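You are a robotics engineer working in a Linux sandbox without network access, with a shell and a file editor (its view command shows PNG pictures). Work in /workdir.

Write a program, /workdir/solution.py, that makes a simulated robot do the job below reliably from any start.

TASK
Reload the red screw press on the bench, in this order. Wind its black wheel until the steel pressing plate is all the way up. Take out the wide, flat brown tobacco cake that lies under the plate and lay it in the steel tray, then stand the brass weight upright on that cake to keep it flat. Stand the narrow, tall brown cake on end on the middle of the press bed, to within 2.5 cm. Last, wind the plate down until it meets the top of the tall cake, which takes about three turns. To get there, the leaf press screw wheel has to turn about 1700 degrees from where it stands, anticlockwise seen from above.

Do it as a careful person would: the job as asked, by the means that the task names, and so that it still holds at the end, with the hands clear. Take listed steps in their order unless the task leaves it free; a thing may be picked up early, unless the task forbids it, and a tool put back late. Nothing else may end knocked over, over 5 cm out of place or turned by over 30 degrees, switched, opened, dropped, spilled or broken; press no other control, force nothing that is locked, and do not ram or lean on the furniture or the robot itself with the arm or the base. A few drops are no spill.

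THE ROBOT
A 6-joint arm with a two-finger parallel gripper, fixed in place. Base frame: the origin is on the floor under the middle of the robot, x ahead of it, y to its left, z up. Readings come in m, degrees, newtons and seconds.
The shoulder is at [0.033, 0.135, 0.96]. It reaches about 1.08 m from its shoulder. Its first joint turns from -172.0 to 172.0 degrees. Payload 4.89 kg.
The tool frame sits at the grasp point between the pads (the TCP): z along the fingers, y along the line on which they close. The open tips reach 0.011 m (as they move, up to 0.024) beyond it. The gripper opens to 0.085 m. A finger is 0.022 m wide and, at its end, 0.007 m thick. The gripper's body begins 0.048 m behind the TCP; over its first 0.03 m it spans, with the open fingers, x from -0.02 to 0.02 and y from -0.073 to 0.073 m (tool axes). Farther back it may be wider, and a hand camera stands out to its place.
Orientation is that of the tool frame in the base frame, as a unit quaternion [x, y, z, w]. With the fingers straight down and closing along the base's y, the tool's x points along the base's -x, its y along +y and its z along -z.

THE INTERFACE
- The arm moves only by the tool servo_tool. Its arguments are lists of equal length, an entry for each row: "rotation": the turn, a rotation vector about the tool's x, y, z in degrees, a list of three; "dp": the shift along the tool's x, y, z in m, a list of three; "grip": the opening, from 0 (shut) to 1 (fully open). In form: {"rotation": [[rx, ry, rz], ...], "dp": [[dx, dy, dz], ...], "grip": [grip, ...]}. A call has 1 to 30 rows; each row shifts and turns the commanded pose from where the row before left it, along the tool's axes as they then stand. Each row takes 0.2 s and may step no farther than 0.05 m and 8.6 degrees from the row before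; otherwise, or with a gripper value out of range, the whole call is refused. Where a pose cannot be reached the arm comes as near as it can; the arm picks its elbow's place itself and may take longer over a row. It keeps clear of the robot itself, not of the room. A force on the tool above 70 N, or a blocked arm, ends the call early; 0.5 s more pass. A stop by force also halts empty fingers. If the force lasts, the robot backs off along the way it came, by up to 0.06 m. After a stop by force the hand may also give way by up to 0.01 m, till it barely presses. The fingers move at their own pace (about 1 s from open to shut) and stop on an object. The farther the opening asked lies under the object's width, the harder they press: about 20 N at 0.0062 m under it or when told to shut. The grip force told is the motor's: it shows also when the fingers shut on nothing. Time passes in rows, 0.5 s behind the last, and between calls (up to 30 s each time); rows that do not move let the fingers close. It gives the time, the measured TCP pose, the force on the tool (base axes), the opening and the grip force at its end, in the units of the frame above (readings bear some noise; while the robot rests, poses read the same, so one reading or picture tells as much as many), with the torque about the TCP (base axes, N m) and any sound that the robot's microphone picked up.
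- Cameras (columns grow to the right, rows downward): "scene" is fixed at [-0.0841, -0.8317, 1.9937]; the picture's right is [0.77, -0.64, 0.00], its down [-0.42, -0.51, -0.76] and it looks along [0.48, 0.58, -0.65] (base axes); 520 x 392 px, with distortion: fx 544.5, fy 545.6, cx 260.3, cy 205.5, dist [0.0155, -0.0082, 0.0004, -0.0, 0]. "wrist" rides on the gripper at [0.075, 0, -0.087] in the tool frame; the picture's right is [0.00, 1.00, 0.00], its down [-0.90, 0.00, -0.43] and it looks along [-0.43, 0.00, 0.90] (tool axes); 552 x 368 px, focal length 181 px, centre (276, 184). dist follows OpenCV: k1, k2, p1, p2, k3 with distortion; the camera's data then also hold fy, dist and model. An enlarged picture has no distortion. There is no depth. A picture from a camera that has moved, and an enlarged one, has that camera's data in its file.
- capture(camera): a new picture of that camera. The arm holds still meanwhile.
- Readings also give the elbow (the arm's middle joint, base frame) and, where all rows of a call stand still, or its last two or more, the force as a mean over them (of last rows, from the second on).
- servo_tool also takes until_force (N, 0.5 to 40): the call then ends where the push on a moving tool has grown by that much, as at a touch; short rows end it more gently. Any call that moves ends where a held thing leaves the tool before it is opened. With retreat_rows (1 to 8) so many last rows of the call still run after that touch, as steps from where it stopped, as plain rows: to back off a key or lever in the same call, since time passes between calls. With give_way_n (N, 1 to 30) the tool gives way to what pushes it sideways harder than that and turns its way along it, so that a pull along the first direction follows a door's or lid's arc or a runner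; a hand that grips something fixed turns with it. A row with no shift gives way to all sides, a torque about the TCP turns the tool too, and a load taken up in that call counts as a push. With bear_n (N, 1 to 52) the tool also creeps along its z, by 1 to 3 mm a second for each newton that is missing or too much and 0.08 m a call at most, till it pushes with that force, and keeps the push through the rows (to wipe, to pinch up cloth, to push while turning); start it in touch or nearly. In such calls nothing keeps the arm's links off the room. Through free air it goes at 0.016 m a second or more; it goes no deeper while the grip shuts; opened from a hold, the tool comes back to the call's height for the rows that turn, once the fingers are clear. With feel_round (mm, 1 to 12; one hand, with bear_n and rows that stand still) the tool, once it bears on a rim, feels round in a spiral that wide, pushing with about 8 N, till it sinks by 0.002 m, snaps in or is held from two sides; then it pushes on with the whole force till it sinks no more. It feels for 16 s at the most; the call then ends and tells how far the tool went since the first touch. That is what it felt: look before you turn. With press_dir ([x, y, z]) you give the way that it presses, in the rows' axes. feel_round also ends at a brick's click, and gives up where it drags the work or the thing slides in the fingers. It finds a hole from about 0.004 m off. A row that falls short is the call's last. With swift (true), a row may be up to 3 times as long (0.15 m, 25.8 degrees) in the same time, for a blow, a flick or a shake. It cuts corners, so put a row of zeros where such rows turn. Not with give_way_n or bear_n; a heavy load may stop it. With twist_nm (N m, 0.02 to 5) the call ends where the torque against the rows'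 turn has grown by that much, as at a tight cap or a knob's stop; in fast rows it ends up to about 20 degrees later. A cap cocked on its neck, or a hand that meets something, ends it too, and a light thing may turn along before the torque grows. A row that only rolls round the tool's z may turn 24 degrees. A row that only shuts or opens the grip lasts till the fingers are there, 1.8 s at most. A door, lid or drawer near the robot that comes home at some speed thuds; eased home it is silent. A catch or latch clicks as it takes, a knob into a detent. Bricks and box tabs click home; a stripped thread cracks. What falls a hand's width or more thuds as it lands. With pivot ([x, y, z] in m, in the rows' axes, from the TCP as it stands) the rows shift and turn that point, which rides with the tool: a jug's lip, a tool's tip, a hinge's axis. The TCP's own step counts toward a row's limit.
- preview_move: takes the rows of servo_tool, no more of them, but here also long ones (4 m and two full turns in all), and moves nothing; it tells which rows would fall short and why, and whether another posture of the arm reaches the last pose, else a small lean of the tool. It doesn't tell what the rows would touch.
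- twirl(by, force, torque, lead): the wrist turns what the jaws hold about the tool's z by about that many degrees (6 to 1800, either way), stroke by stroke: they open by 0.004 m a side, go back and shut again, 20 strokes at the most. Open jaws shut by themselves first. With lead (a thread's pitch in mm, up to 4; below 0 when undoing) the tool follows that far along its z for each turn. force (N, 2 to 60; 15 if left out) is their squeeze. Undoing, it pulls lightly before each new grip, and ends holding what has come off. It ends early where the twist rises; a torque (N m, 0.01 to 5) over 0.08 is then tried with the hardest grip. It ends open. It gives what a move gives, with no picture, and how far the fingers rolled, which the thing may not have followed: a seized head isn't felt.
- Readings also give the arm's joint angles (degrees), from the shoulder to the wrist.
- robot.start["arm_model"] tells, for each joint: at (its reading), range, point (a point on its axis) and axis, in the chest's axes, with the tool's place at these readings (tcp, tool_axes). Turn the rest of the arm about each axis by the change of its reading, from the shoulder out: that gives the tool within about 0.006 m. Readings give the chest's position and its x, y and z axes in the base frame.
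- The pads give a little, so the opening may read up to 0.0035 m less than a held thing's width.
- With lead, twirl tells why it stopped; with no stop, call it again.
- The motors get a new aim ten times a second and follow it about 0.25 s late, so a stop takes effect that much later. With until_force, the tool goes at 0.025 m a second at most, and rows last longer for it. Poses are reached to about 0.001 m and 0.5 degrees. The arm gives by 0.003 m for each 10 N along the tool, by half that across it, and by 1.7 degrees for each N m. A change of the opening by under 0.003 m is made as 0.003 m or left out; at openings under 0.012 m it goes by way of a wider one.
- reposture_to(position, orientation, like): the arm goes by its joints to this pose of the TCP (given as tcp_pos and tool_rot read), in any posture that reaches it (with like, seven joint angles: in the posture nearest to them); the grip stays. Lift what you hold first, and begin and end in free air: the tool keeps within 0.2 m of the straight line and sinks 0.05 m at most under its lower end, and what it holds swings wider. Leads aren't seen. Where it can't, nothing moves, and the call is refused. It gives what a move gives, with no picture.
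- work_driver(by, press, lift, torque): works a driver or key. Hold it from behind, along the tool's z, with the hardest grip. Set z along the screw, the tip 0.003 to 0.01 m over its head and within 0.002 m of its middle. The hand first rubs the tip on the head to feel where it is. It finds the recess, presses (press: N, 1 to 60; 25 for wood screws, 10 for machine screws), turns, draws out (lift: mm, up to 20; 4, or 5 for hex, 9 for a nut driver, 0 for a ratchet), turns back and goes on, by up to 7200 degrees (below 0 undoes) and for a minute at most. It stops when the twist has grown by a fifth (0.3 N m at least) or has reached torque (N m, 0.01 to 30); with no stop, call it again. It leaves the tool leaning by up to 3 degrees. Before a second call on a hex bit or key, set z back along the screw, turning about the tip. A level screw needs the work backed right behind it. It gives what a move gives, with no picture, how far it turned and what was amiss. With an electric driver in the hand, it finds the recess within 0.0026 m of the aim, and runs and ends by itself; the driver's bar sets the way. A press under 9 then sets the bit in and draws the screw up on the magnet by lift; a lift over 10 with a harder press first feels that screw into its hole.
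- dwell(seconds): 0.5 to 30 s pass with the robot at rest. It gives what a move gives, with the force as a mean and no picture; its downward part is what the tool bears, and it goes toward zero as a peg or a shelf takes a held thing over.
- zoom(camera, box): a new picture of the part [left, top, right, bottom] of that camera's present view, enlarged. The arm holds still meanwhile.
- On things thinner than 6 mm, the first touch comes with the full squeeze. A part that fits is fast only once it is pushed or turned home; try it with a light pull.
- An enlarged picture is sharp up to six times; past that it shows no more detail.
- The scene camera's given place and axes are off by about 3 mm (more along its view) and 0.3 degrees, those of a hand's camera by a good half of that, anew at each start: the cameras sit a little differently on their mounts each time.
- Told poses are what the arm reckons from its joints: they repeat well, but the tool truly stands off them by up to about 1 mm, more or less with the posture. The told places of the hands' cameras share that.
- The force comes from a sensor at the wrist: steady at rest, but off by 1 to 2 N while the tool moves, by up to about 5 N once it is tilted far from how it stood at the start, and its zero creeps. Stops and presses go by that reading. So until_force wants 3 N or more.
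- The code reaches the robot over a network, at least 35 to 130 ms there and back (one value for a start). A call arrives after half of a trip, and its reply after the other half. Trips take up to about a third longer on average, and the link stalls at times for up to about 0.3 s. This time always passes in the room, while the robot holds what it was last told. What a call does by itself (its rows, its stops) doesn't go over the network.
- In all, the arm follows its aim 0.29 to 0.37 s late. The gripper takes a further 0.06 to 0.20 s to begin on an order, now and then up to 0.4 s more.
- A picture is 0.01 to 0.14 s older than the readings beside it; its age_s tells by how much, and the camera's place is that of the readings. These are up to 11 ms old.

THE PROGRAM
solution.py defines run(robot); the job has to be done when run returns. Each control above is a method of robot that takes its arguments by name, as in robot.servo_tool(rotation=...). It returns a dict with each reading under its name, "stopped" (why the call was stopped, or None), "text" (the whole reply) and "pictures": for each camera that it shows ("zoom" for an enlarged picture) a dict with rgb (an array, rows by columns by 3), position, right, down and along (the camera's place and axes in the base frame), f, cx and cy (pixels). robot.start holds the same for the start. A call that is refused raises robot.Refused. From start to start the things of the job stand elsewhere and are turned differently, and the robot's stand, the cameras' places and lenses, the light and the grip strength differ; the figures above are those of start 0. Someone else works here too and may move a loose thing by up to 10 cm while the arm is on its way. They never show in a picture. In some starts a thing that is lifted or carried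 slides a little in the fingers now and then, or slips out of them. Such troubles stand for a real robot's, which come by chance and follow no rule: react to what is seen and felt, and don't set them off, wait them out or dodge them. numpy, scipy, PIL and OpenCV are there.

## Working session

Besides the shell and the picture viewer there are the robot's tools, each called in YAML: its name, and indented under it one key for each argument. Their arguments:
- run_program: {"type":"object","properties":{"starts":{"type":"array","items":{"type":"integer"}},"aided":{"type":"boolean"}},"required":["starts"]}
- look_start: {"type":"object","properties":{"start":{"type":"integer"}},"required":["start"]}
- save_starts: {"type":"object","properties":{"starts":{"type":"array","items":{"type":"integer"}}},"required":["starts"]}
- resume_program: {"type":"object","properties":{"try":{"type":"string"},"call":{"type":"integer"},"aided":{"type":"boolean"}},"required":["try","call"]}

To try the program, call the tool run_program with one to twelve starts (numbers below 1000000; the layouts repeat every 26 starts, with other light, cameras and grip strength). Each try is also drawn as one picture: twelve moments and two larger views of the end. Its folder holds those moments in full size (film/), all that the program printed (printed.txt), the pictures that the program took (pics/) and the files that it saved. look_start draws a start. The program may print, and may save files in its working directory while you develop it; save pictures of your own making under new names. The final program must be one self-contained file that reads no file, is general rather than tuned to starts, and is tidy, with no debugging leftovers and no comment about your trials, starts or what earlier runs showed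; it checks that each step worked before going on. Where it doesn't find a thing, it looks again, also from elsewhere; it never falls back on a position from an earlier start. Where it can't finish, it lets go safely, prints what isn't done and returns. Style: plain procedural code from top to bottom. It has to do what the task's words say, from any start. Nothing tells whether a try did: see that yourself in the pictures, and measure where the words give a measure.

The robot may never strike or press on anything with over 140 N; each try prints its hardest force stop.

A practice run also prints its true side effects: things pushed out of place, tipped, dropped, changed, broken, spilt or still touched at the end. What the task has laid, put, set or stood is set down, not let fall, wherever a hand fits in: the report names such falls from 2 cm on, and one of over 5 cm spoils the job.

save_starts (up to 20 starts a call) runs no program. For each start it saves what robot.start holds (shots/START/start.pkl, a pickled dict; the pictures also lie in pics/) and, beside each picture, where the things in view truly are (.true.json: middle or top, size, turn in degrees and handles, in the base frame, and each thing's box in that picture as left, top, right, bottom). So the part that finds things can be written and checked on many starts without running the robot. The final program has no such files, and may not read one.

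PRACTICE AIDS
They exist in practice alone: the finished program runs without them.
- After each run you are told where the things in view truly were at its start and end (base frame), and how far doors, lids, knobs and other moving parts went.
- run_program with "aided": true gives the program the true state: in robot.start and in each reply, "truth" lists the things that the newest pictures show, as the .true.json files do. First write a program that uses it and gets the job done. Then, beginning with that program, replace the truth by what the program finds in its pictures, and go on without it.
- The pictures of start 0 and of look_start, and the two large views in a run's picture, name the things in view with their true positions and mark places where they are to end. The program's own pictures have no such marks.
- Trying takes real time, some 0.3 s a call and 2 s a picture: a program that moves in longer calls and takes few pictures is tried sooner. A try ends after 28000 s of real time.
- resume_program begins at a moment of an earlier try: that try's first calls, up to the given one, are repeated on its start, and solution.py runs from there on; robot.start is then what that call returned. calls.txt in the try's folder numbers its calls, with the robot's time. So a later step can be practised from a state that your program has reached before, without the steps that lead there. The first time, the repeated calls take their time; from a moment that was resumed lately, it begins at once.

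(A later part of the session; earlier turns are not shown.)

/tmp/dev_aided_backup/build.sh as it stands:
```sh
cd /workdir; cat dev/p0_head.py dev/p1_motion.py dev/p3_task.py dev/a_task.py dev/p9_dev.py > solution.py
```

```bash
cd /workdir; cut -c1-190 runs/014_start2/log.txt; tail -12 runs/014_start22/log.txt | cut -c1-190
```

```text
[0.0] STEP wind the plate up
[0.0] sightings [(array([  0.6775,  -0.3574, -45.1099]), np.float64(0.71875)), (array([  0.6776,  -0.3505, -45.0503]), np.float64(0.5390625))]
[9.2] lookout [-0.0044  0.0036  0.4789] 0.656
[9.2] press [ 2.52    0.7526 -0.5036] 0.78
[13.8]   tray [-0.032 -0.267  0.005] 1.00 0.80 True
[13.8]   miss flat cake 
[13.8]   seen tall cake [-0.221  0.018  0.82 ] [ 1.    1.   -0.07  0.21] err [-1.1 -0.7  0. ]
[13.8]   seen weight [-0.229 -0.131  0.82 ] [ 1.    1.   -0.46  0.48] err [0.3 0.5 0. ]
[16.8]   plate 0.8789999999999984 err -1.0
[16.8] press [-0.5574 -1.0766 -0.0416] 1.00
[19.4]   handle 10.346958877755517 err 0.3
[29.2] turn 80.0 wheel 1622.1 Ft 6.4 Fr -6.0 False 0.0175 [0. 0.]
[32.7] turn 240.0 wheel 1463.1 Ft 7.2 Fr -1.9 False 0.0175 [ 0.  -0.7]
   call 16 servo_tool STOP stopped in row 25: the held thing left the tool; the commanded pose is now the measured one [-0.7, -3.8, 1.2]
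[38.9] turn 537.5 wheel 1162.7 Ft -1.2 Fr 0.1 True 0.0175 [ 0.1 -0.5]
[40.0] turn 538.3 wheel 1161.2 Ft -4.4 Fr 2.8 True 0.0175 [ 0.1 -0.5]
[40.9] turn 539.8 wheel 1161.2 Ft 1.4 Fr 11.0 False 0.0175 [ 0.1 -0.5]
[41.8] turn 541.3 wheel 1160.5 Ft 5.1 Fr 11.4 False 0.0175 [ 0.1 -0.5]
[42.7] turn 542.8 wheel 1159.9 Ft 7.0 Fr 11.9 False 0.0175 [ 0.1 -0.5]
[46.5] turn 587.8 wheel 1114.8 Ft 5.5 Fr -1.1 False 0.0175 [ 0.1 -0.5]
[50.2] turn 632.8 wheel 1073.6 Ft 6.1 Fr 1.1 False 0.0171 [ 0.1 -0.5]
[52.9] turn 657.1 wheel 1049.4 Ft -1.7 Fr 2.9 True 0.0175 [ 0.1 -0.5]
[53.8] turn 658.6 wheel 1049.2 Ft 2.4 Fr 3.4 False 0.0175 [ 0.1 -0.5]
[54.7] turn 660.1 wheel 1048.3 Ft 5.4 Fr 3.9 False 0.0179 [ 0.1 -0.5]
[55.5] turn 661.6 wheel 1046.9 Ft 5.7 Fr 4.5 False 0.0179 [ 0.1 -0.5]
[57.6] turn 675.3 wheel 1031.7 Ft -0.3 Fr 4.2 True 0.0198 [ 0.1 -0.5]
[58.5] turn 676.8 wheel 1031.6 Ft 2.7 Fr 2.8 False 0.0198 [ 0.1 -0.5]
[59.4] turn 678.3 wheel 1030.5 Ft 5.0 Fr 2.6 False 0.0205 [ 0.1 -0.5]
[60.3] turn 679.8 wheel 1029.5 Ft 5.9 Fr 3.3 False 0.0209 [ 0.1 -0.5]
[62.1] turn 689.1 wheel 1017.8 Ft -0.8 Fr 4.8 True 0.0224 [ 0.1 -0.5]
[63.0] turn 690.6 wheel 1017.6 Ft 3.2 Fr 4.7 False 0.0224 [ 0.1 -0.5]
[63.9] turn 692.1 wheel 1016.5 Ft 4.4 Fr 4.4 False 0.0224 [ 0.1 -0.5]
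[64.8] turn 693.6 wheel 1015.3 Ft 5.0 Fr 6.6 False 0.0224 [ 0.1 -0.5]
[70.7] released 1015.3
[74.7]   plate 0.8969999999999965 err -0.1
[74.7] press [-0.0725  0.563   0.1561] 1.00
[78.4]   handle -26.233596769341293 err -0.9
[90.1] turn 80.0 wheel 937.8 Ft 6.5 Fr 0.9 False 0.0175 [0. 0.]
[93.5] turn 240.0 wheel 778.5 Ft 7.2 Fr 7.2 False 0.0175 [0.1 0.1]
[99.2] turn 540.0 wheel 481.9 Ft 6.5 Fr 10.5 False 0.0175 [-0.6 -0.4]
[104.9] turn 840.0 wheel 177.8 Ft 5.1 Fr -6.4 False 0.0175 [-1.8  0.2]
[106.6] turn 890.0 wheel 132.3 Ft 7.5 Fr 5.1 False 0.0175 [-1.7 -0.6]
[109.4] turn 916.7 wheel 102.4 Ft -3.5 Fr 1.9 True 0.0175 [-2.2 -0.2]
[110.3] turn 918.2 wheel 102.0 Ft 1.0 Fr 1.7 False 0.0175 [-2.2 -0.2]
[111.2] turn 919.7 wheel 101.5 Ft 3.7 Fr 1.4 False 0.0175 [-2.2 -0.2]
[112.1] turn 921.2 wheel 100.9 Ft 6.6 Fr 1.2 False 0.0175 [-2.2 -0.2]
[115.8] turn 966.2 wheel 55.1 Ft 6.9 Fr 3.4 False 0.0175 [-2.2 -0.2]
[119.4] turn 1011.2 wheel 12.0 Ft 5.9 Fr 5.4 False 0.0171 [-2.2 -0.2]
[121.4] turn 1020.8 wheel -0.0 Ft 1.1 Fr 2.5 True 0.0171 [-2.2 -0.2]
[122.3] turn 1022.3 wheel -0.0 Ft 8.0 Fr 7.4 False 0.0171 [-2.2 -0.2]
[123.2] turn 1023.8 wheel -0.0 Ft 13.6 Fr 7.0 False 0.0171 [-2.2 -0.2]
[129.2] released 0.0
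[133.3]   plate 0.9219999999999937 err -0.5
[133.3] press [ 0.5271 -1.0375 -0.0665] 1.00
[133.3] STEP lay the flat cake in the tray
[137.0]   tray [-0.033 -0.265 -0.013] 1.00 0.89 True
[137.0]   seen flat cake [-0.002  0.     0.85 ] [ 1.    0.61 -0.12  0.33] err [-2.7 -0.6  0. ]
[137.0]   seen tall cake [-0.221  0.019  0.82 ] [ 1.    1.   -0.08  0.22] err [-0.7 -0.9  0. ]
[137.0]   seen weight [-0.229 -0.13   0.82 ] [ 1.    1.   -0.46  0.47] err [0.5 0.2 0. ]
[137.0] plan flat cake [-0.002   0.0001  0.85  ] heading 0 dip 18 rise 0.000 room 0.0110
[142.1]   seen flat cake [-0.002  0.001  0.85 ] [ 1.    0.47 -0.16  0.39] err [-2.4 -0.   0. ]
[143.5]   seen flat cake [-0.001  0.     0.85 ] [ 1.    0.34 -0.17  0.42] err [-1.8 -0.2  0. ]
[148.8] gap 0.0589 41.3 [ 0.9234 -2.7563  3.1   ]
      inhand flat cake [-6.7565 -0.6667 10.2998] tilt 0 at [-0.0581  0.0013  0.867 ] gap 0.0589 t 150.6
[152.5] lower 0.0005 True [ 1.9833 -2.2597  2.7   ] 0.0589
[157.4]   seen flat cake [-0.06 -0.    0.85] [ 1.    1.   -0.12  0.27] err [-2.3 -0.9  0. ]
[157.4] plan flat cake [-0.0597 -0.0003  0.85  ] heading -7 dip 43 rise 0.000 room 0.0067
[161.4]   seen flat cake [-0.059  0.     0.85 ] [ 1.    0.77 -0.15  0.27] err [-1.7 -0.1  0. ]
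[162.8]   seen flat cake [-0.059  0.001  0.85 ] [ 1.    0.72 -0.17  0.29] err [-1.3 -0.   0. ]
[167.9] gap 0.0585 42.4 [-0.2784 -2.9703  2.5   ]
[167.9] carry_over 2 0.8888932425274202 0.0102
      inhand flat cake [-5.4423 -0.1705 14.144 ] tilt 0 at [-0.1242 -0.2463  0.875 ] gap 0.0585 t 172.4
[172.4]   tray [-0.031 -0.269 -0.267] 0.69 1.00 True
[172.4] carry_over 2 0.8888932425274202 0.0075
[177.8] lower 0.0100 False [-0.279 -2.546  2.7  ] 0.0585
[180.4] lower -0.0000 True [ 0.4288 -2.9692  3.1   ] 0.0585
[186.9]   seen flat cake [-0.05  -0.269  0.824] [ 1.    1.   -0.1   0.23] err [-1.6 -0.5  0. ]
[186.9] STEP stand the weight on it
[186.9]   miss weight [-0.23 -0.13  0.82]
[189.5]   tray [-0.034 -0.265  0.272] 1.00 0.97 True
[189.5]   miss flat cake [-0.048 -0.268  0.824]
[189.5]   seen tall cake [-0.221  0.019  0.82 ] [ 1.    1.   -0.07  0.22] err [-0.8 -1.   0. ]
[189.5]   seen weight [-0.229 -0.13   0.82 ] [ 1.    1.   -0.46  0.47] err [ 0.5 -0.1  0. ]
[189.5] plan weight [-0.2292 -0.1299  0.82  ] heading 7 dip 38 rise 0.000 room 0.0181
[191.8]   seen weight [-0.231 -0.13   0.82 ] [ 1.    1.   -0.49  0.5 ] err [-1.1  0.1  0. ]
[193.2]   seen weight [-0.231 -0.13   0.82 ] [ 1.    1.   -0.49  0.5 ] err [-0.9 -0.   0. ]
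[199.0] gap 0.0422 42.4 [ 1.5593 -2.4018  1.4   ]
[199.0] carry_over 2 0.8932569135003904 0.0130
      inhand weight [ 5.1975 -0.4341  4.6688] tilt 0 at [-0.1199 -0.2434  0.894 ] gap 0.0422 t 202.7
[202.7]   seen flat cake [-0.053 -0.268  0.824] [ 1.    0.44 -0.12  0.26] err [-4.3  0.6  0. ]
[202.7] carry_over 2 0.8932569135003904 0.0130
[206.0] lower 0.0100 False [ 0.3571 -2.3329 -0.9   ] 0.0422
[208.8] lower -0.0004 True [-0.4198 -2.9705  0.5   ] 0.0422
[213.5]   seen weight [-0.053 -0.267  0.848] [ 0.97  1.   -0.48  0.47] err [-2.6  0.8  0. ]
[213.5] STEP stand the tall cake on the bed
[215.9]   tray [-0.034 -0.265  0.   ] 1.00 0.86 True
[215.9]   seen flat cake [-0.047 -0.271  0.824] [ 1.    0.47 -0.1   0.26] err [ 1.9 -2.5  0. ]
[215.9]   seen tall cake [-0.221  0.019  0.82 ] [ 1.    1.   -0.07  0.22] err [-0.8 -0.9  0. ]
[215.9]   seen weight [-0.057 -0.263  0.848] [ 1.    1.   -0.45  0.48] err [-6.3  4.7  0. ]
[215.9] plan tall cake [-0.2209  0.0193  0.82  ] heading 24 dip 33 rise 0.000 room 0.0155
[219.1]   seen tall cake [-0.222  0.02   0.82 ] [ 1.    1.   -0.12  0.27] err [-1.6 -0.7  0. ]
[220.5]   seen tall cake [-0.221  0.02   0.82 ] [ 1.    1.   -0.12  0.3 ] err [-1.3 -0.4  0. ]
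[225.4] gap 0.0376 43.8 [ 1.8421 -2.4014  0.8   ]
[225.4] carry_over 2 0.8915163360680786 0.0095
      inhand tall cake [-0.833 -0.2   10.746] tilt 0 at [-0.0581  0.0013  0.885 ] gap 0.0376 t 229.2
[230.1] lower 0.0100 False [ 1.7721 -2.8965  1.    ] 0.0376
[232.9] lower 0.0004 True [ 1.8421 -2.4014  2.2   ] 0.0376
[238.0]   seen tall cake [-0.06  0.    0.85] [ 1.    0.88 -0.12  0.27] err [-1.6 -0.3  0. ]
[238.0] plan tall cake [-0.0604  0.0003  0.85  ] heading 17 dip 18 rise 0.000 room 0.0075
[239.5]   seen tall cake [-0.061 -0.     0.85 ] [ 1.    1.   -0.15  0.3 ] err [-1.8 -0.6  0. ]
[241.0]   seen tall cake [-0.061 -0.     0.85 ] [ 1.    1.   -0.15  0.29] err [-1.8 -0.9  0. ]
[245.9] gap 0.0372 44.0 [ 1.843  -2.9671  1.3   ]
      inhand tall cake [ 0.6521 -0.0776  8.4864] tilt 0 at [0.002  0.0007 0.877 ] gap 0.0372 t 247.9
[249.8] lower 0.0001 True [ 1.2075 -3.6044  3.9   ] 0.0372
[254.7]   seen tall cake [0.   0.   0.85] [ 1.    0.28 -0.14  0.37] err [-1.6 -0.2  0. ]
[254.7] STEP wind the plate down
[256.4]   seen tall cake [-0.003  0.001  0.85 ] [ 1.    0.64 -0.17  0.43] err [-5.   0.3  0. ]
[257.5]   plate 0.9214999999999938 err -1.0
[257.5] press [-0.9037  0.9301  0.1495] 1.00
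[262.2]   handle -90.33680516206162 err -0.3
[271.6] turn 80.0 wheel 80.2 Ft 5.8 Fr 1.1 False 0.0175 [0. 0.]
[275.0] turn 240.0 wheel 235.4 Ft 7.7 Fr 16.2 False 0.0171 [-0.1 -0. ]
[280.7] turn 540.0 wheel 535.3 Ft 6.3 Fr -3.3 False 0.0171 [1.6 0.9]
[286.4] turn 840.0 wheel 839.4 Ft 6.0 Fr -4.0 False 0.0171 [1.6 0.5]
[289.1] turn 950.0 wheel 943.7 Ft 7.9 Fr 20.7 False 0.0179 [2.  0.3]
[292.8] turn 995.0 wheel 991.8 Ft 6.8 Fr 5.9 False 0.0175 [3.9 1.9]
[296.6] turn 1040.0 wheel 1035.4 Ft 5.3 Fr 0.6 False 0.0175 [3.9 1.9]
[300.5] turn 1083.0 wheel 1076.2 Ft -4.2 Fr 2.9 True 0.0175 [3.9 1.9]
[301.4] turn 1084.5 wheel 1076.3 Ft 1.8 Fr 2.8 False 0.0175 [3.9 1.9]
[302.3] turn 1086.0 wheel 1077.0 Ft 4.1 Fr 1.8 False 0.0175 [3.9 1.9]
[303.1] turn 1087.5 wheel 1077.7 Ft 7.2 Fr 3.3 False 0.0175 [3.9 1.9]
[305.2] turn 1100.8 wheel 1094.0 Ft -3.6 Fr 4.6 True 0.0175 [3.9 1.9]
[306.1] turn 1102.3 wheel 1093.9 Ft 0.9 Fr 4.4 False 0.0175 [3.9 1.9]
[307.0] turn 1103.8 wheel 1094.6 Ft 4.6 Fr 4.0 False 0.0175 [3.9 1.9]
[307.9] turn 1105.3 wheel 1095.2 Ft 8.5 Fr 3.7 False 0.0175 [3.9 1.9]
[309.4] turn 1105.3 wheel 1098.2 Ft 7.8 Fr 1.8 True 0.0175 [3.9 1.9]
[310.3] turn 1106.8 wheel 1098.3 Ft 12.7 Fr 2.3 False 0.0175 [3.9 1.9]
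[315.7] released 1094.6
[317.8]   plate 0.8949999999999967 err -0.1
[317.8] press [ 0.1665 -0.6165 -0.169 ] 1.00
[317.8] STEP check the tray
[321.5]   tray [-0.033 -0.266 -0.217] 1.00 0.95 True
[321.5]   seen flat cake [-0.047 -0.27   0.824] [ 1.    0.41 -0.13  0.31] err [ 0.8 -1.1  0. ]
[321.5]   miss tall cake [0.003 0.    0.85 ]
[321.5]   seen weight [-0.055 -0.263  0.848] [ 1.    1.   -0.46  0.5 ] err [-5.7  4.6  0. ]
[323.2]   tray [-0.033 -0.266 -0.102] 1.00 0.95 True
[323.2]   seen flat cake [-0.047 -0.271  0.824] [ 0.97  0.47 -0.12  0.28] err [ 1.  -2.4  0. ]
[323.2]   miss tall cake [0.003 0.    0.85 ]
[323.2]   seen weight [-0.055 -0.264  0.848] [ 1.    1.   -0.45  0.48] err [-5.6  4.2  0. ]
[324.8]   tray [-0.033 -0.266 -0.085] 1.00 0.95 True
[324.8]   seen flat cake [-0.048 -0.271  0.824] [ 0.85  0.52 -0.12  0.28] err [-0.5 -2.4  0. ]
[324.8]   miss tall cake [0.003 0.    0.85 ]
[324.8]   seen weight [-0.055 -0.263  0.848] [ 1.    1.   -0.45  0.49] err [-5.6  4.4  0. ]
The press is reloaded.
[134.4] lower 0.0100 False [-0.9888  0.8498 -0.3   ] 0.0585
[137.3] lower 0.0011 True [-1.3425  0.7796  0.7   ] 0.0585
[142.1]   seen flat cake [-0.051 -0.271  0.824] [ 1.    1.   -0.11  0.23] err [ 0.2 -0.9  0. ]
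[142.1] STEP stand the weight on it
[142.1]   miss weight [-0.232 -0.128  0.82 ]
[145.8]   tray [-0.032 -0.269 -0.44 ] 1.00 1.00 True
[145.8]   seen flat cake [-0.051 -0.27   0.824] [ 1.    1.   -0.09  0.25] err [ 0.2 -0.3  0. ]
[145.8]   seen tall cake [-0.22  0.02  0.82] [ 1.    1.   -0.09  0.22] err [ 1.5 -2.2  0. ]
[145.8]   seen weight [-0.23 -0.13  0.82] [ 1.    1.   -0.47  0.48] err [ 2.2 -2.   0. ]
[145.8] plan weight [-0.2298 -0.1301  0.82  ] heading 34 dip 38 rise 0.000 room 0.0170
[145.8] travel [-0.2933 -0.1736  0.9235] room -1.0000 enough 0.0180 1
Stopped: there is no clear way for the arm. Not done: stand the weight on it, stand the tall cake on the bed, wind the plate down, check the tray.
```

View /workdir/runs/014_start2/film.png

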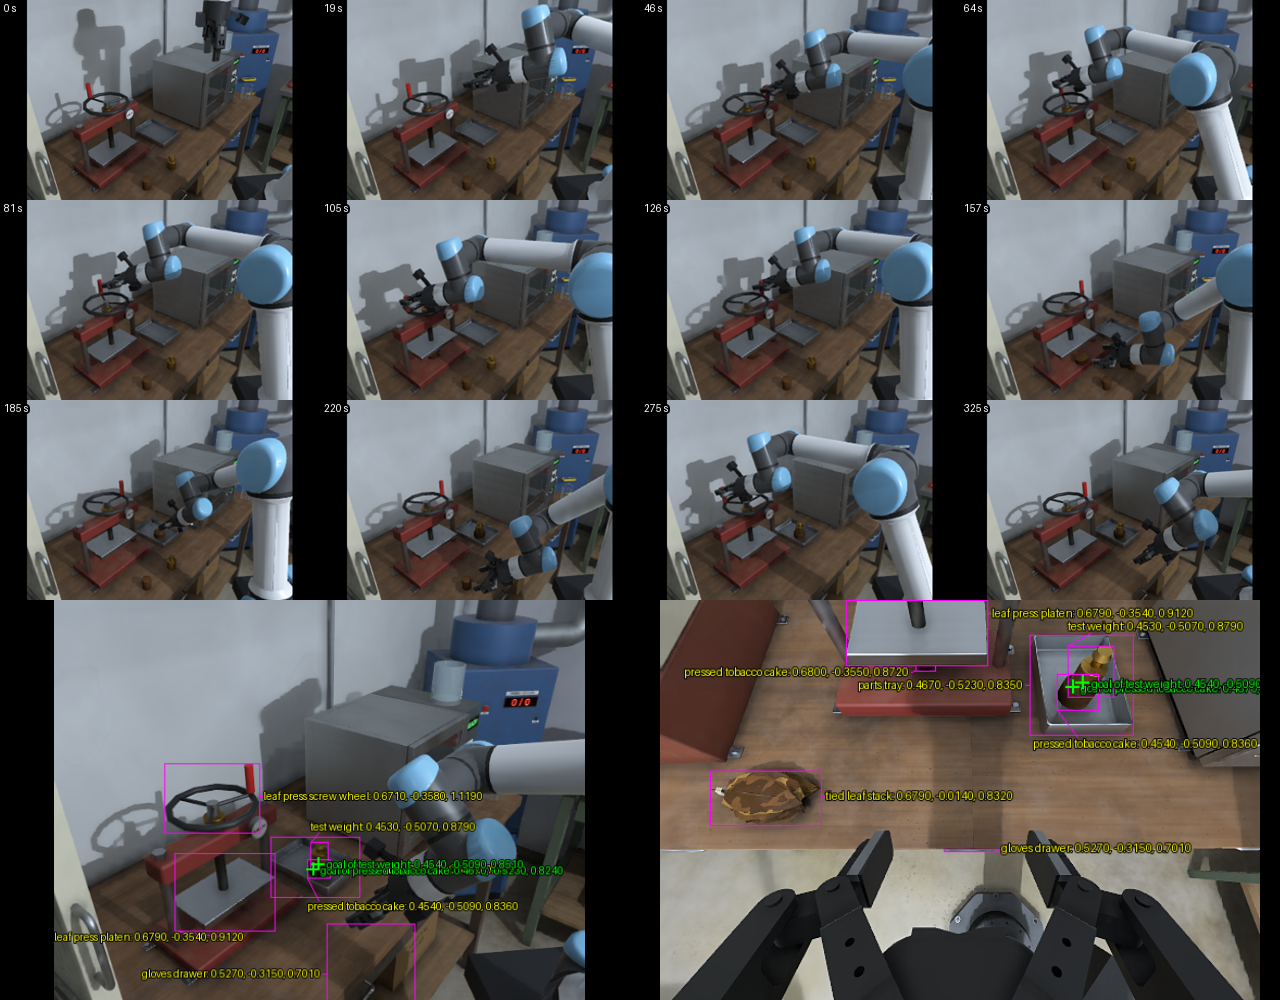

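```bash
cd /workdir; ls; ls dev; cat dev/build.sh; cat dev/p0_head.py dev/p1_motion.py
```

```text
__pycache__
dev
pics
runs
shots
solution.py
start0
a_task.py
base.py
build.sh
data.py
e1.py
e2.py
e3.py
e4.py
env.py
fake.py
lib.py
m1.py
m2.py
m3.py
mkexp.py
p0_head.py
p1_motion.py
p2_vision.py
p3_task.py
p9_dev.py
sheet.py
show.py
t_plan.py
x1.py
x2.py
x3.py
cd /workdir; cat dev/p0_head.py dev/p1_motion.py dev/p2_vision.py dev/p3_task.py dev/p9_dev.py > solution.py; python3 -m pyflakes solution.py 2>/dev/null || python3 -m py_compile solution.py
"""Reloads the screw press: plate up, flat cake into the tray, weight on it, tall cake in, plate down.

Once the press is found, places are given in its frame: the origin is on the floor under the screw,
x points to the back of the bench, y to the left and z up. Lengths are in m, angles in degrees.
"""
from types import SimpleNamespace

import cv2
import numpy as np
from scipy.ndimage import map_coordinates
from scipy.optimize import minimize
from scipy.spatial.transform import Rotation

# The bench and the press. A box is (low corner, high corner).
BENCH_Z, BED_Z = 0.82, 0.85
BASE = ((-0.09, -0.15, BENCH_Z), (0.09, 0.15, BED_Z))
BEAM = ((-0.03, -0.15, 1.02), (0.03, 0.15, 1.066))
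BEVEL = 0.005                           # of the base's and the beam's edges
GAUGE = ((-0.047, -0.104, 1.018), (-0.03, -0.056, 1.066))
COLUMN_Y, COLUMN_R = 0.128, 0.012
PLATE_X, PLATE_Y, PLATE_THICK = 0.06, 0.10, 0.014
PLATE_UP_Z = 0.9225                     # the plate's underside at its upper stop
PITCH = 0.009                           # plate travel for one turn
TURN_UP = 1700                          # from where the wheel stands to that stop
WHEEL_Z, WHEEL_R = 1.108, 0.085         # the rim's underside, and the radius on which the handle stands
HANDLE_R, HANDLE_FOOT_Z, HANDLE_TOP_Z = 0.009, 1.121, 1.18
# What stands round the press: bench, wall, drying cabinet and conditioner.
FURNITURE = [((-0.34, -1.0, 0.0), (0.3, 1.0, BENCH_Z)), ((0.24, -1.0, 0.0), (0.5, 1.0, 2.5)),
             ((-0.24, 0.32, 0.0), (0.3, 0.8, 1.52)), ((-0.205, -1.0, 0.0), (0.3, -0.44, 1.17))]

# The loose things, each a stack of cylinders (radius, bottom, top). The fingertips grip it grip_z over its foot.
FLAT = SimpleNamespace(name="flat cake", radius=0.030, height=0.024, grip_z=0.005, dip=43,
                       stack=[(0.0286, 0.001, 0.0227)])
TALL = SimpleNamespace(name="tall cake", radius=0.019, height=0.045, grip_z=0.007, dip=33,
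                       stack=[(0.0182, 0.0018, 0.0436)])
WEIGHT = SimpleNamespace(name="weight", radius=0.021, height=0.061, grip_z=0.008, dip=38,
                         stack=[(0.0202, 0, 0.038), (0.0108, 0.038, 0.0605)])
THINGS = FLAT, TALL, WEIGHT
TRAY_X, TRAY_Y, TRAY_FLOOR_Z, TRAY_RIM_Z = 0.10, 0.07, 0.824, 0.85

# The hand. "Dip" is how far the fingers point below level, "heading" where they point in plan.
FULL_GAP = 0.085
CRANK_DIP, CRANK_Z = 20, 1.165
LOW_DIP = 18                            # to reach under the plate
DOORSTEP = np.array([-0.06, 0.0, BED_Z])  # on the bed, where both dips fit: the grip is changed here
# Places and dips from which the hand's camera sees the bench.
OVERVIEW, FRONT = ((-0.33, -0.06, 1.0), 48), ((-0.21, 0, 0.94), LOW_DIP)
VIEWPOINTS = [OVERVIEW, FRONT, ((-0.23, 0, 0.915), 15), ((-0.22, -0.26, 1.0), 45), ((-0.3, 0.14, 1.0), 45)]

S = SimpleNamespace()                   # the robot, its newest readings and what is known of the bench


class GiveUp(Exception):
    """The job cannot go on."""


# ---------------------------------------------------------------- geometry

def level(heading):
    """The level unit vector of a heading."""
    return np.array([np.cos(np.radians(heading)), np.sin(np.radians(heading)), 0.0])


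def bearing(v):
    return np.degrees(np.arctan2(v[1], v[0]))


def wrap(angle):
    return (angle + 180) % 360 - 180


def up(height):
    return np.array([0.0, 0.0, height])


def turn_z(angle):
    return np.column_stack([level(angle), level(angle + 90), up(1)])


def tool_axes(heading, dip):
    """The tool's axes with the fingers closing level and the camera on top."""
    z = level(heading) * np.cos(np.radians(dip)) - up(np.sin(np.radians(dip)))
    y = level(heading - 90)
    return np.column_stack([np.cross(y, z), y, z])


def to_local(p):
    return (np.asarray(p, float) - S.origin) @ S.axes


def to_base(p):
    return S.axes @ p + S.origin


def shift_frame(x, y, yaw):
    """Moves the working frame onto a press that was seen at x, y, yaw in it."""
    S.origin = to_base(np.array([x, y, 0.0]))
    S.axes = S.axes @ turn_z(yaw)


def measure_arm(start):
    """The arm's link lengths and sideways offsets, from its model."""
    model = start["arm_model"]
    point, axis = np.array(model["point"]), np.array(model["axis"])
    side = (point - point[0]) @ axis[1]
    return SimpleNamespace(
        root=point[0] + start["chest position"], side=side, limits=np.array(model["range"]),
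        upper=np.linalg.norm(point[3] - point[1] - (side[3] - side[1]) * axis[1]),
        fore=np.linalg.norm(point[4] - point[3]), wrist=abs((point[6] - point[5]) @ axis[5]),
        hand=abs((model["tcp"] - point[5]) @ axis[6]))


def posture(p, R):
    """Joint angles and link spheres (x, y, z, radius) with elbow and wrist up; None if out of reach."""
    arm, root, z = S.arm, to_local(S.arm.root), R[:, 2]
    knuckle = p - arm.hand * z
    span = np.hypot(*(knuckle - root)[:2])
    if span < arm.side[5] + 0.05:
        return None
    swing = bearing(knuckle - root) - np.degrees(np.arcsin(arm.side[5] / span))
    out, left = level(swing), level(swing + 90)
    rise = np.cross(z, left) / np.linalg.norm(np.cross(z, left))
    wrist = knuckle + arm.wrist * rise
    u, v = (wrist - root) @ out, (wrist - root)[2]
    cosine = (u * u + v * v - arm.upper ** 2 - arm.fore ** 2) / (2 * arm.upper * arm.fore)
    if abs(cosine) > 0.97:
        return None
    bend = np.arccos(cosine)
    lean = np.arctan2(u, v) - np.arctan2(arm.fore * np.sin(bend), arm.upper + arm.fore * cosine)
    joints = np.degrees([0, lean, 0, bend, lean + bend + np.arctan2(rise[2], rise @ out) - np.pi,
                         -np.arccos(z @ left), np.arctan2(-rise @ R[:, 1], rise @ R[:, 0])])
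    joints[0] = wrap(swing + bearing(S.axes[:, 0]))
    margin = np.array([3, 3, 0, 8, 4, 22, 5])
    if np.any(joints < arm.limits[:, 0] + margin) or np.any(joints > arm.limits[:, 1] - margin):
        return None
    elbow = root + arm.upper * (out * np.sin(lean) + up(np.cos(lean)))
    fore_end = wrist + (arm.side[4] - arm.side[5]) * left
    links = [(root + arm.side[1] * left, elbow + arm.side[1] * left, 0.06),
             (elbow + (arm.side[1] + 0.02) * left, elbow + arm.side[3] * left, 0.062),
             (elbow + arm.side[3] * left, fore_end, 0.045), (fore_end - 0.02 * left, wrist, 0.044),
             (wrist + 0.02 * rise, knuckle, 0.044), (knuckle - 0.02 * z, p - 0.12 * z, 0.04)]
    spheres = np.vstack([np.c_[np.linspace(a, b, 9), np.full(9, r)] for a, b, r in links])
    return joints, spheres


def tip_reach(gap):
    """How far the fingertips stand out beyond the TCP at this opening."""
    return np.sqrt(0.057 ** 2 - (gap / 2 - 0.0063) ** 2) - 0.033


def hand_points(p, R, gap, tips):
    """Points on the hand's outline, with or without the lower edge of the fingertips, as spheres of no size."""
    width = 0.032 + gap / 2
    boxes = [((-0.053, -0.022, -0.121), (-0.032, 0.022, -0.085)), ((0.066, -0.013, -0.115), (0.096, 0.013, -0.082)),
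             ((-0.02, -0.04, -0.085), (0.02, 0.04, -0.03)), ((-0.014, -width, -0.04), (0.014, width, -0.025)),
             ((-0.014, -0.073, -0.095), (0.014, 0.073, -0.065)),
             ((-0.011 * tips, -gap / 2 - 0.012, -0.025), (0.011, gap / 2 + 0.012, tip_reach(gap)))]
    grid = np.stack(np.meshgrid(*[np.linspace(0, 1, n) for n in (2, 5, 3)]), -1).reshape(-1, 3)
    points = np.vstack([lo + grid * np.subtract(hi, lo) for lo, hi in boxes]) @ R.T + p
    return np.c_[points, np.zeros(len(points))]


def post_points(radius, heights, n=24):
    """Points round an upright cylinder, in a ring at each of the heights."""
    ring = radius * np.array([level(360 * k / n) for k in range(n)])
    return np.vstack([ring + up(z) for z in heights])


def plate_box(underside):
    return (-PLATE_X, -PLATE_Y, underside), (PLATE_X, PLATE_Y, underside + PLATE_THICK)


def box_distance(points, box):
    over = np.maximum(np.subtract(box[0], points), np.subtract(points, box[1]))
    return np.linalg.norm(np.maximum(over, 0), axis=1) + np.minimum(over.max(axis=1), 0)


def corner_distance(aside, above):
    return np.hypot(np.maximum(aside, 0), np.maximum(above, 0)) + np.minimum(np.maximum(aside, above), 0)


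def post_distance(points, foot, radius, height):
    aside = np.linalg.norm(points[:, :2] - foot[:2], axis=1) - radius
    return corner_distance(aside, np.abs(points[:, 2] - foot[2] - height / 2) - height / 2)


def beyond_tray(points):
    """How far points lie outside the tray's walls in plan; below zero within them."""
    over = np.abs((points[..., :2] - S.tray[:2]) @ turn_z(S.tray[2])[:2, :2]) - [TRAY_X, TRAY_Y]
    return corner_distance(over[..., 0], over[..., 1])


def clearance(p, R, gap=FULL_GAP, ignore=None, tips=False, load=None):
    """How near arm, hand and load come to anything known at this pose; -1 if it is out of reach."""
    found = posture(p, R)
    if found is None:
        return -1.0
    spheres = np.vstack([found[1], hand_points(p, R, gap, tips)])
    if load is not None:
        outline = p + R @ S.held_foot + post_points(load.radius, np.linspace(0, load.height, 5), 12)
        spheres = np.vstack([spheres, np.c_[outline, np.zeros(len(outline))]])
    c = spheres[:, :3]
    gaps = [box_distance(c, box) for box in FURNITURE + [BASE, BEAM, GAUGE, plate_box(S.plate_z)]]
    gaps += [post_distance(c, (0, y, BED_Z), COLUMN_R, 0.23) for y in (-COLUMN_Y, COLUMN_Y)]
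    gaps.append(post_distance(c, (0, 0, WHEEL_Z), WHEEL_R + HANDLE_R, HANDLE_TOP_Z - WHEEL_Z))
    if S.tray is not None:
        gaps.append(corner_distance(np.abs(beyond_tray(c)) - 0.006, c[:, 2] - TRAY_RIM_Z))
    for thing in THINGS:
        if thing is not ignore and thing.name in S.foot:
            gaps.append(post_distance(c, S.foot[thing.name], thing.radius, thing.height))
    # Links swing wider and less surely than the hand, so their room counts for less.
    room = np.min(gaps, axis=0) - spheres[:, 3]
    return float(np.min(np.where(spheres[:, 3] > 0.04, np.minimum(room / 2, room), room)))


def facing(p):
    """The heading at which the arm reaches a point most naturally."""
    return bearing(p - to_local(S.arm.root))


def best_heading(poses_for, around, spread=40, **options):
    """The heading near `around` whose poses leave the most room, and that room."""
    def room(heading):
        return min(clearance(p, R, **options) for p, R in poses_for(heading))
    scored = [(min(room(h), 0.015) - 4e-5 * abs(h - around), h) for h in around + np.arange(-spread, spread + 1, 4)]
    heading = max(scored)[1]
    return heading, room(heading)


# ---------------------------------------------------------------- moving

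def tool_pose():
    """The measured pose of the tool."""
    return to_local(S.now["tcp_pos"]), S.axes.T @ Rotation.from_quat(S.now["tool_rot"]).as_matrix()


def aimed_pose():
    """The commanded pose of the tool, which the rows of a move build on."""
    return to_local(S.aim[0]), S.axes.T @ S.aim[1]


def note_aim(p, R):
    S.aim = to_base(p), S.axes @ R


def force():
    return np.array(S.now["contact_force"]) @ S.axes


def angle_between(A, B):
    return np.degrees(Rotation.from_matrix(A.T @ B).magnitude())


def line(start, end, step):
    """Poses from start (left out) to end, at most `step` and 7 degrees apart."""
    (p0, R0), (p1, R1) = start, end
    turn = Rotation.from_matrix(R0.T @ R1).as_rotvec()
    n = int(np.ceil(max(1, np.linalg.norm(p1 - p0) / step, np.degrees(np.linalg.norm(turn)) / 7)))
    return [(p0 + (p1 - p0) * k / n, R0 @ Rotation.from_rotvec(turn * k / n).as_matrix()) for k in range(1, n + 1)]


def follow(poses, **options):
    """Runs the tool through the poses. Returns why it stopped short, or None."""
    for first in range(0, len(poses), 30):
        path = [aimed_pose()] + poses[first:first + 30]
        steps = list(zip(path, path[1:]))
        S.now = S.robot.servo_tool(
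            dp=[((p1 - p0) @ R0).tolist() for (p0, R0), (p1, _) in steps],
            rotation=[Rotation.from_matrix(R0.T @ R1).as_rotvec(degrees=True).tolist() for (_, R0), (_, R1) in steps],
            grip=[S.grip] * len(steps), **options)
        if S.now["stopped"]:
            p, R = tool_pose()
            if "on the row's line" in S.now["stopped"]:
                passed = [pose for a, b in steps for pose in [a] + line(a, b, 0.0005)]
                p, R = min(passed, key=lambda pose: np.linalg.norm(pose[0] - p) + 0.002 * angle_between(pose[1], R))
            note_aim(p, R)
            return S.now["stopped"]
        note_aim(*path[-1])
    return None


def move(p, R=None, step=0.03, **options):
    """Moves the tool on a straight line. Returns why it stopped short, or None."""
    start = aimed_pose()
    return follow(line(start, (p, start[1] if R is None else R), step), **options)


def settle():
    """In free air, takes out any drift between the reckoned and the measured pose."""
    target = aimed_pose()
    for wait in (True, False):
        p, R = tool_pose()
        if np.linalg.norm(p - target[0]) < 0.001 and angle_between(R, target[1]) < 0.4:
            return
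        if not wait:
            note_aim(p, R)
        move(*target)


def set_gap(gap):
    S.grip = float(np.clip(gap / FULL_GAP, 0, 1))
    follow([aimed_pose()])


def through(poses, step):
    """The path from the commanded pose through the given ones."""
    return [pose for a, b in zip([aimed_pose()] + poses, poses) for pose in line(a, b, step)]


def roomiest(routes, enough, skip=0, **options):
    """The first route that leaves enough room after `skip` legs, else the one that leaves the most; and that room."""
    best = None, -2.0
    for route in routes:
        stops = ([aimed_pose()] + route)[skip:]
        room = min(clearance(*pose, **options) for a, b in zip(stops, stops[1:]) for pose in line(a, b, 0.012))
        if room >= enough:
            return route, room
        if room > best[1]:
            best = route, room
    return best


def travel(p, R):
    """Takes the open, empty hand to a pose: directly if there is room, else over or round things."""
    S.grip = 1.0
    start, end = aimed_pose(), (p, R)
    routes = [[end]]
    for x, z in ((0, 0.96), (-0.2, 0.0), (-0.2, 1.0), (-0.26, 1.0), (-0.26, 1.1), (-0.22, 1.25)):
        def clear_of_press(q):
            return np.array([min(q[0], x), q[1], max(q[2], z)])
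        via = clear_of_press((start[0] + p) / 2)
        routes += [[(via, tool_axes(facing(via), dip)), end] for dip in (25, 45)]
        routes.append([(clear_of_press(start[0]), start[1]), (clear_of_press(p), R), end])
    enough = min(0.02, *(clearance(*pose, tips=True) for pose in (start, end))) - 0.002
    route, room = roomiest(routes, enough, tips=True)
    if room < enough: log("travel", p, "room %.4f" % room, "enough %.4f" % enough, len(route))
    if room < min(0, enough):
        raise GiveUp("there is no clear way for the arm")
    if follow(through(route, 0.04)):
        raise GiveUp("the arm was stopped on its way: " + S.now["stopped"])
    settle()
```

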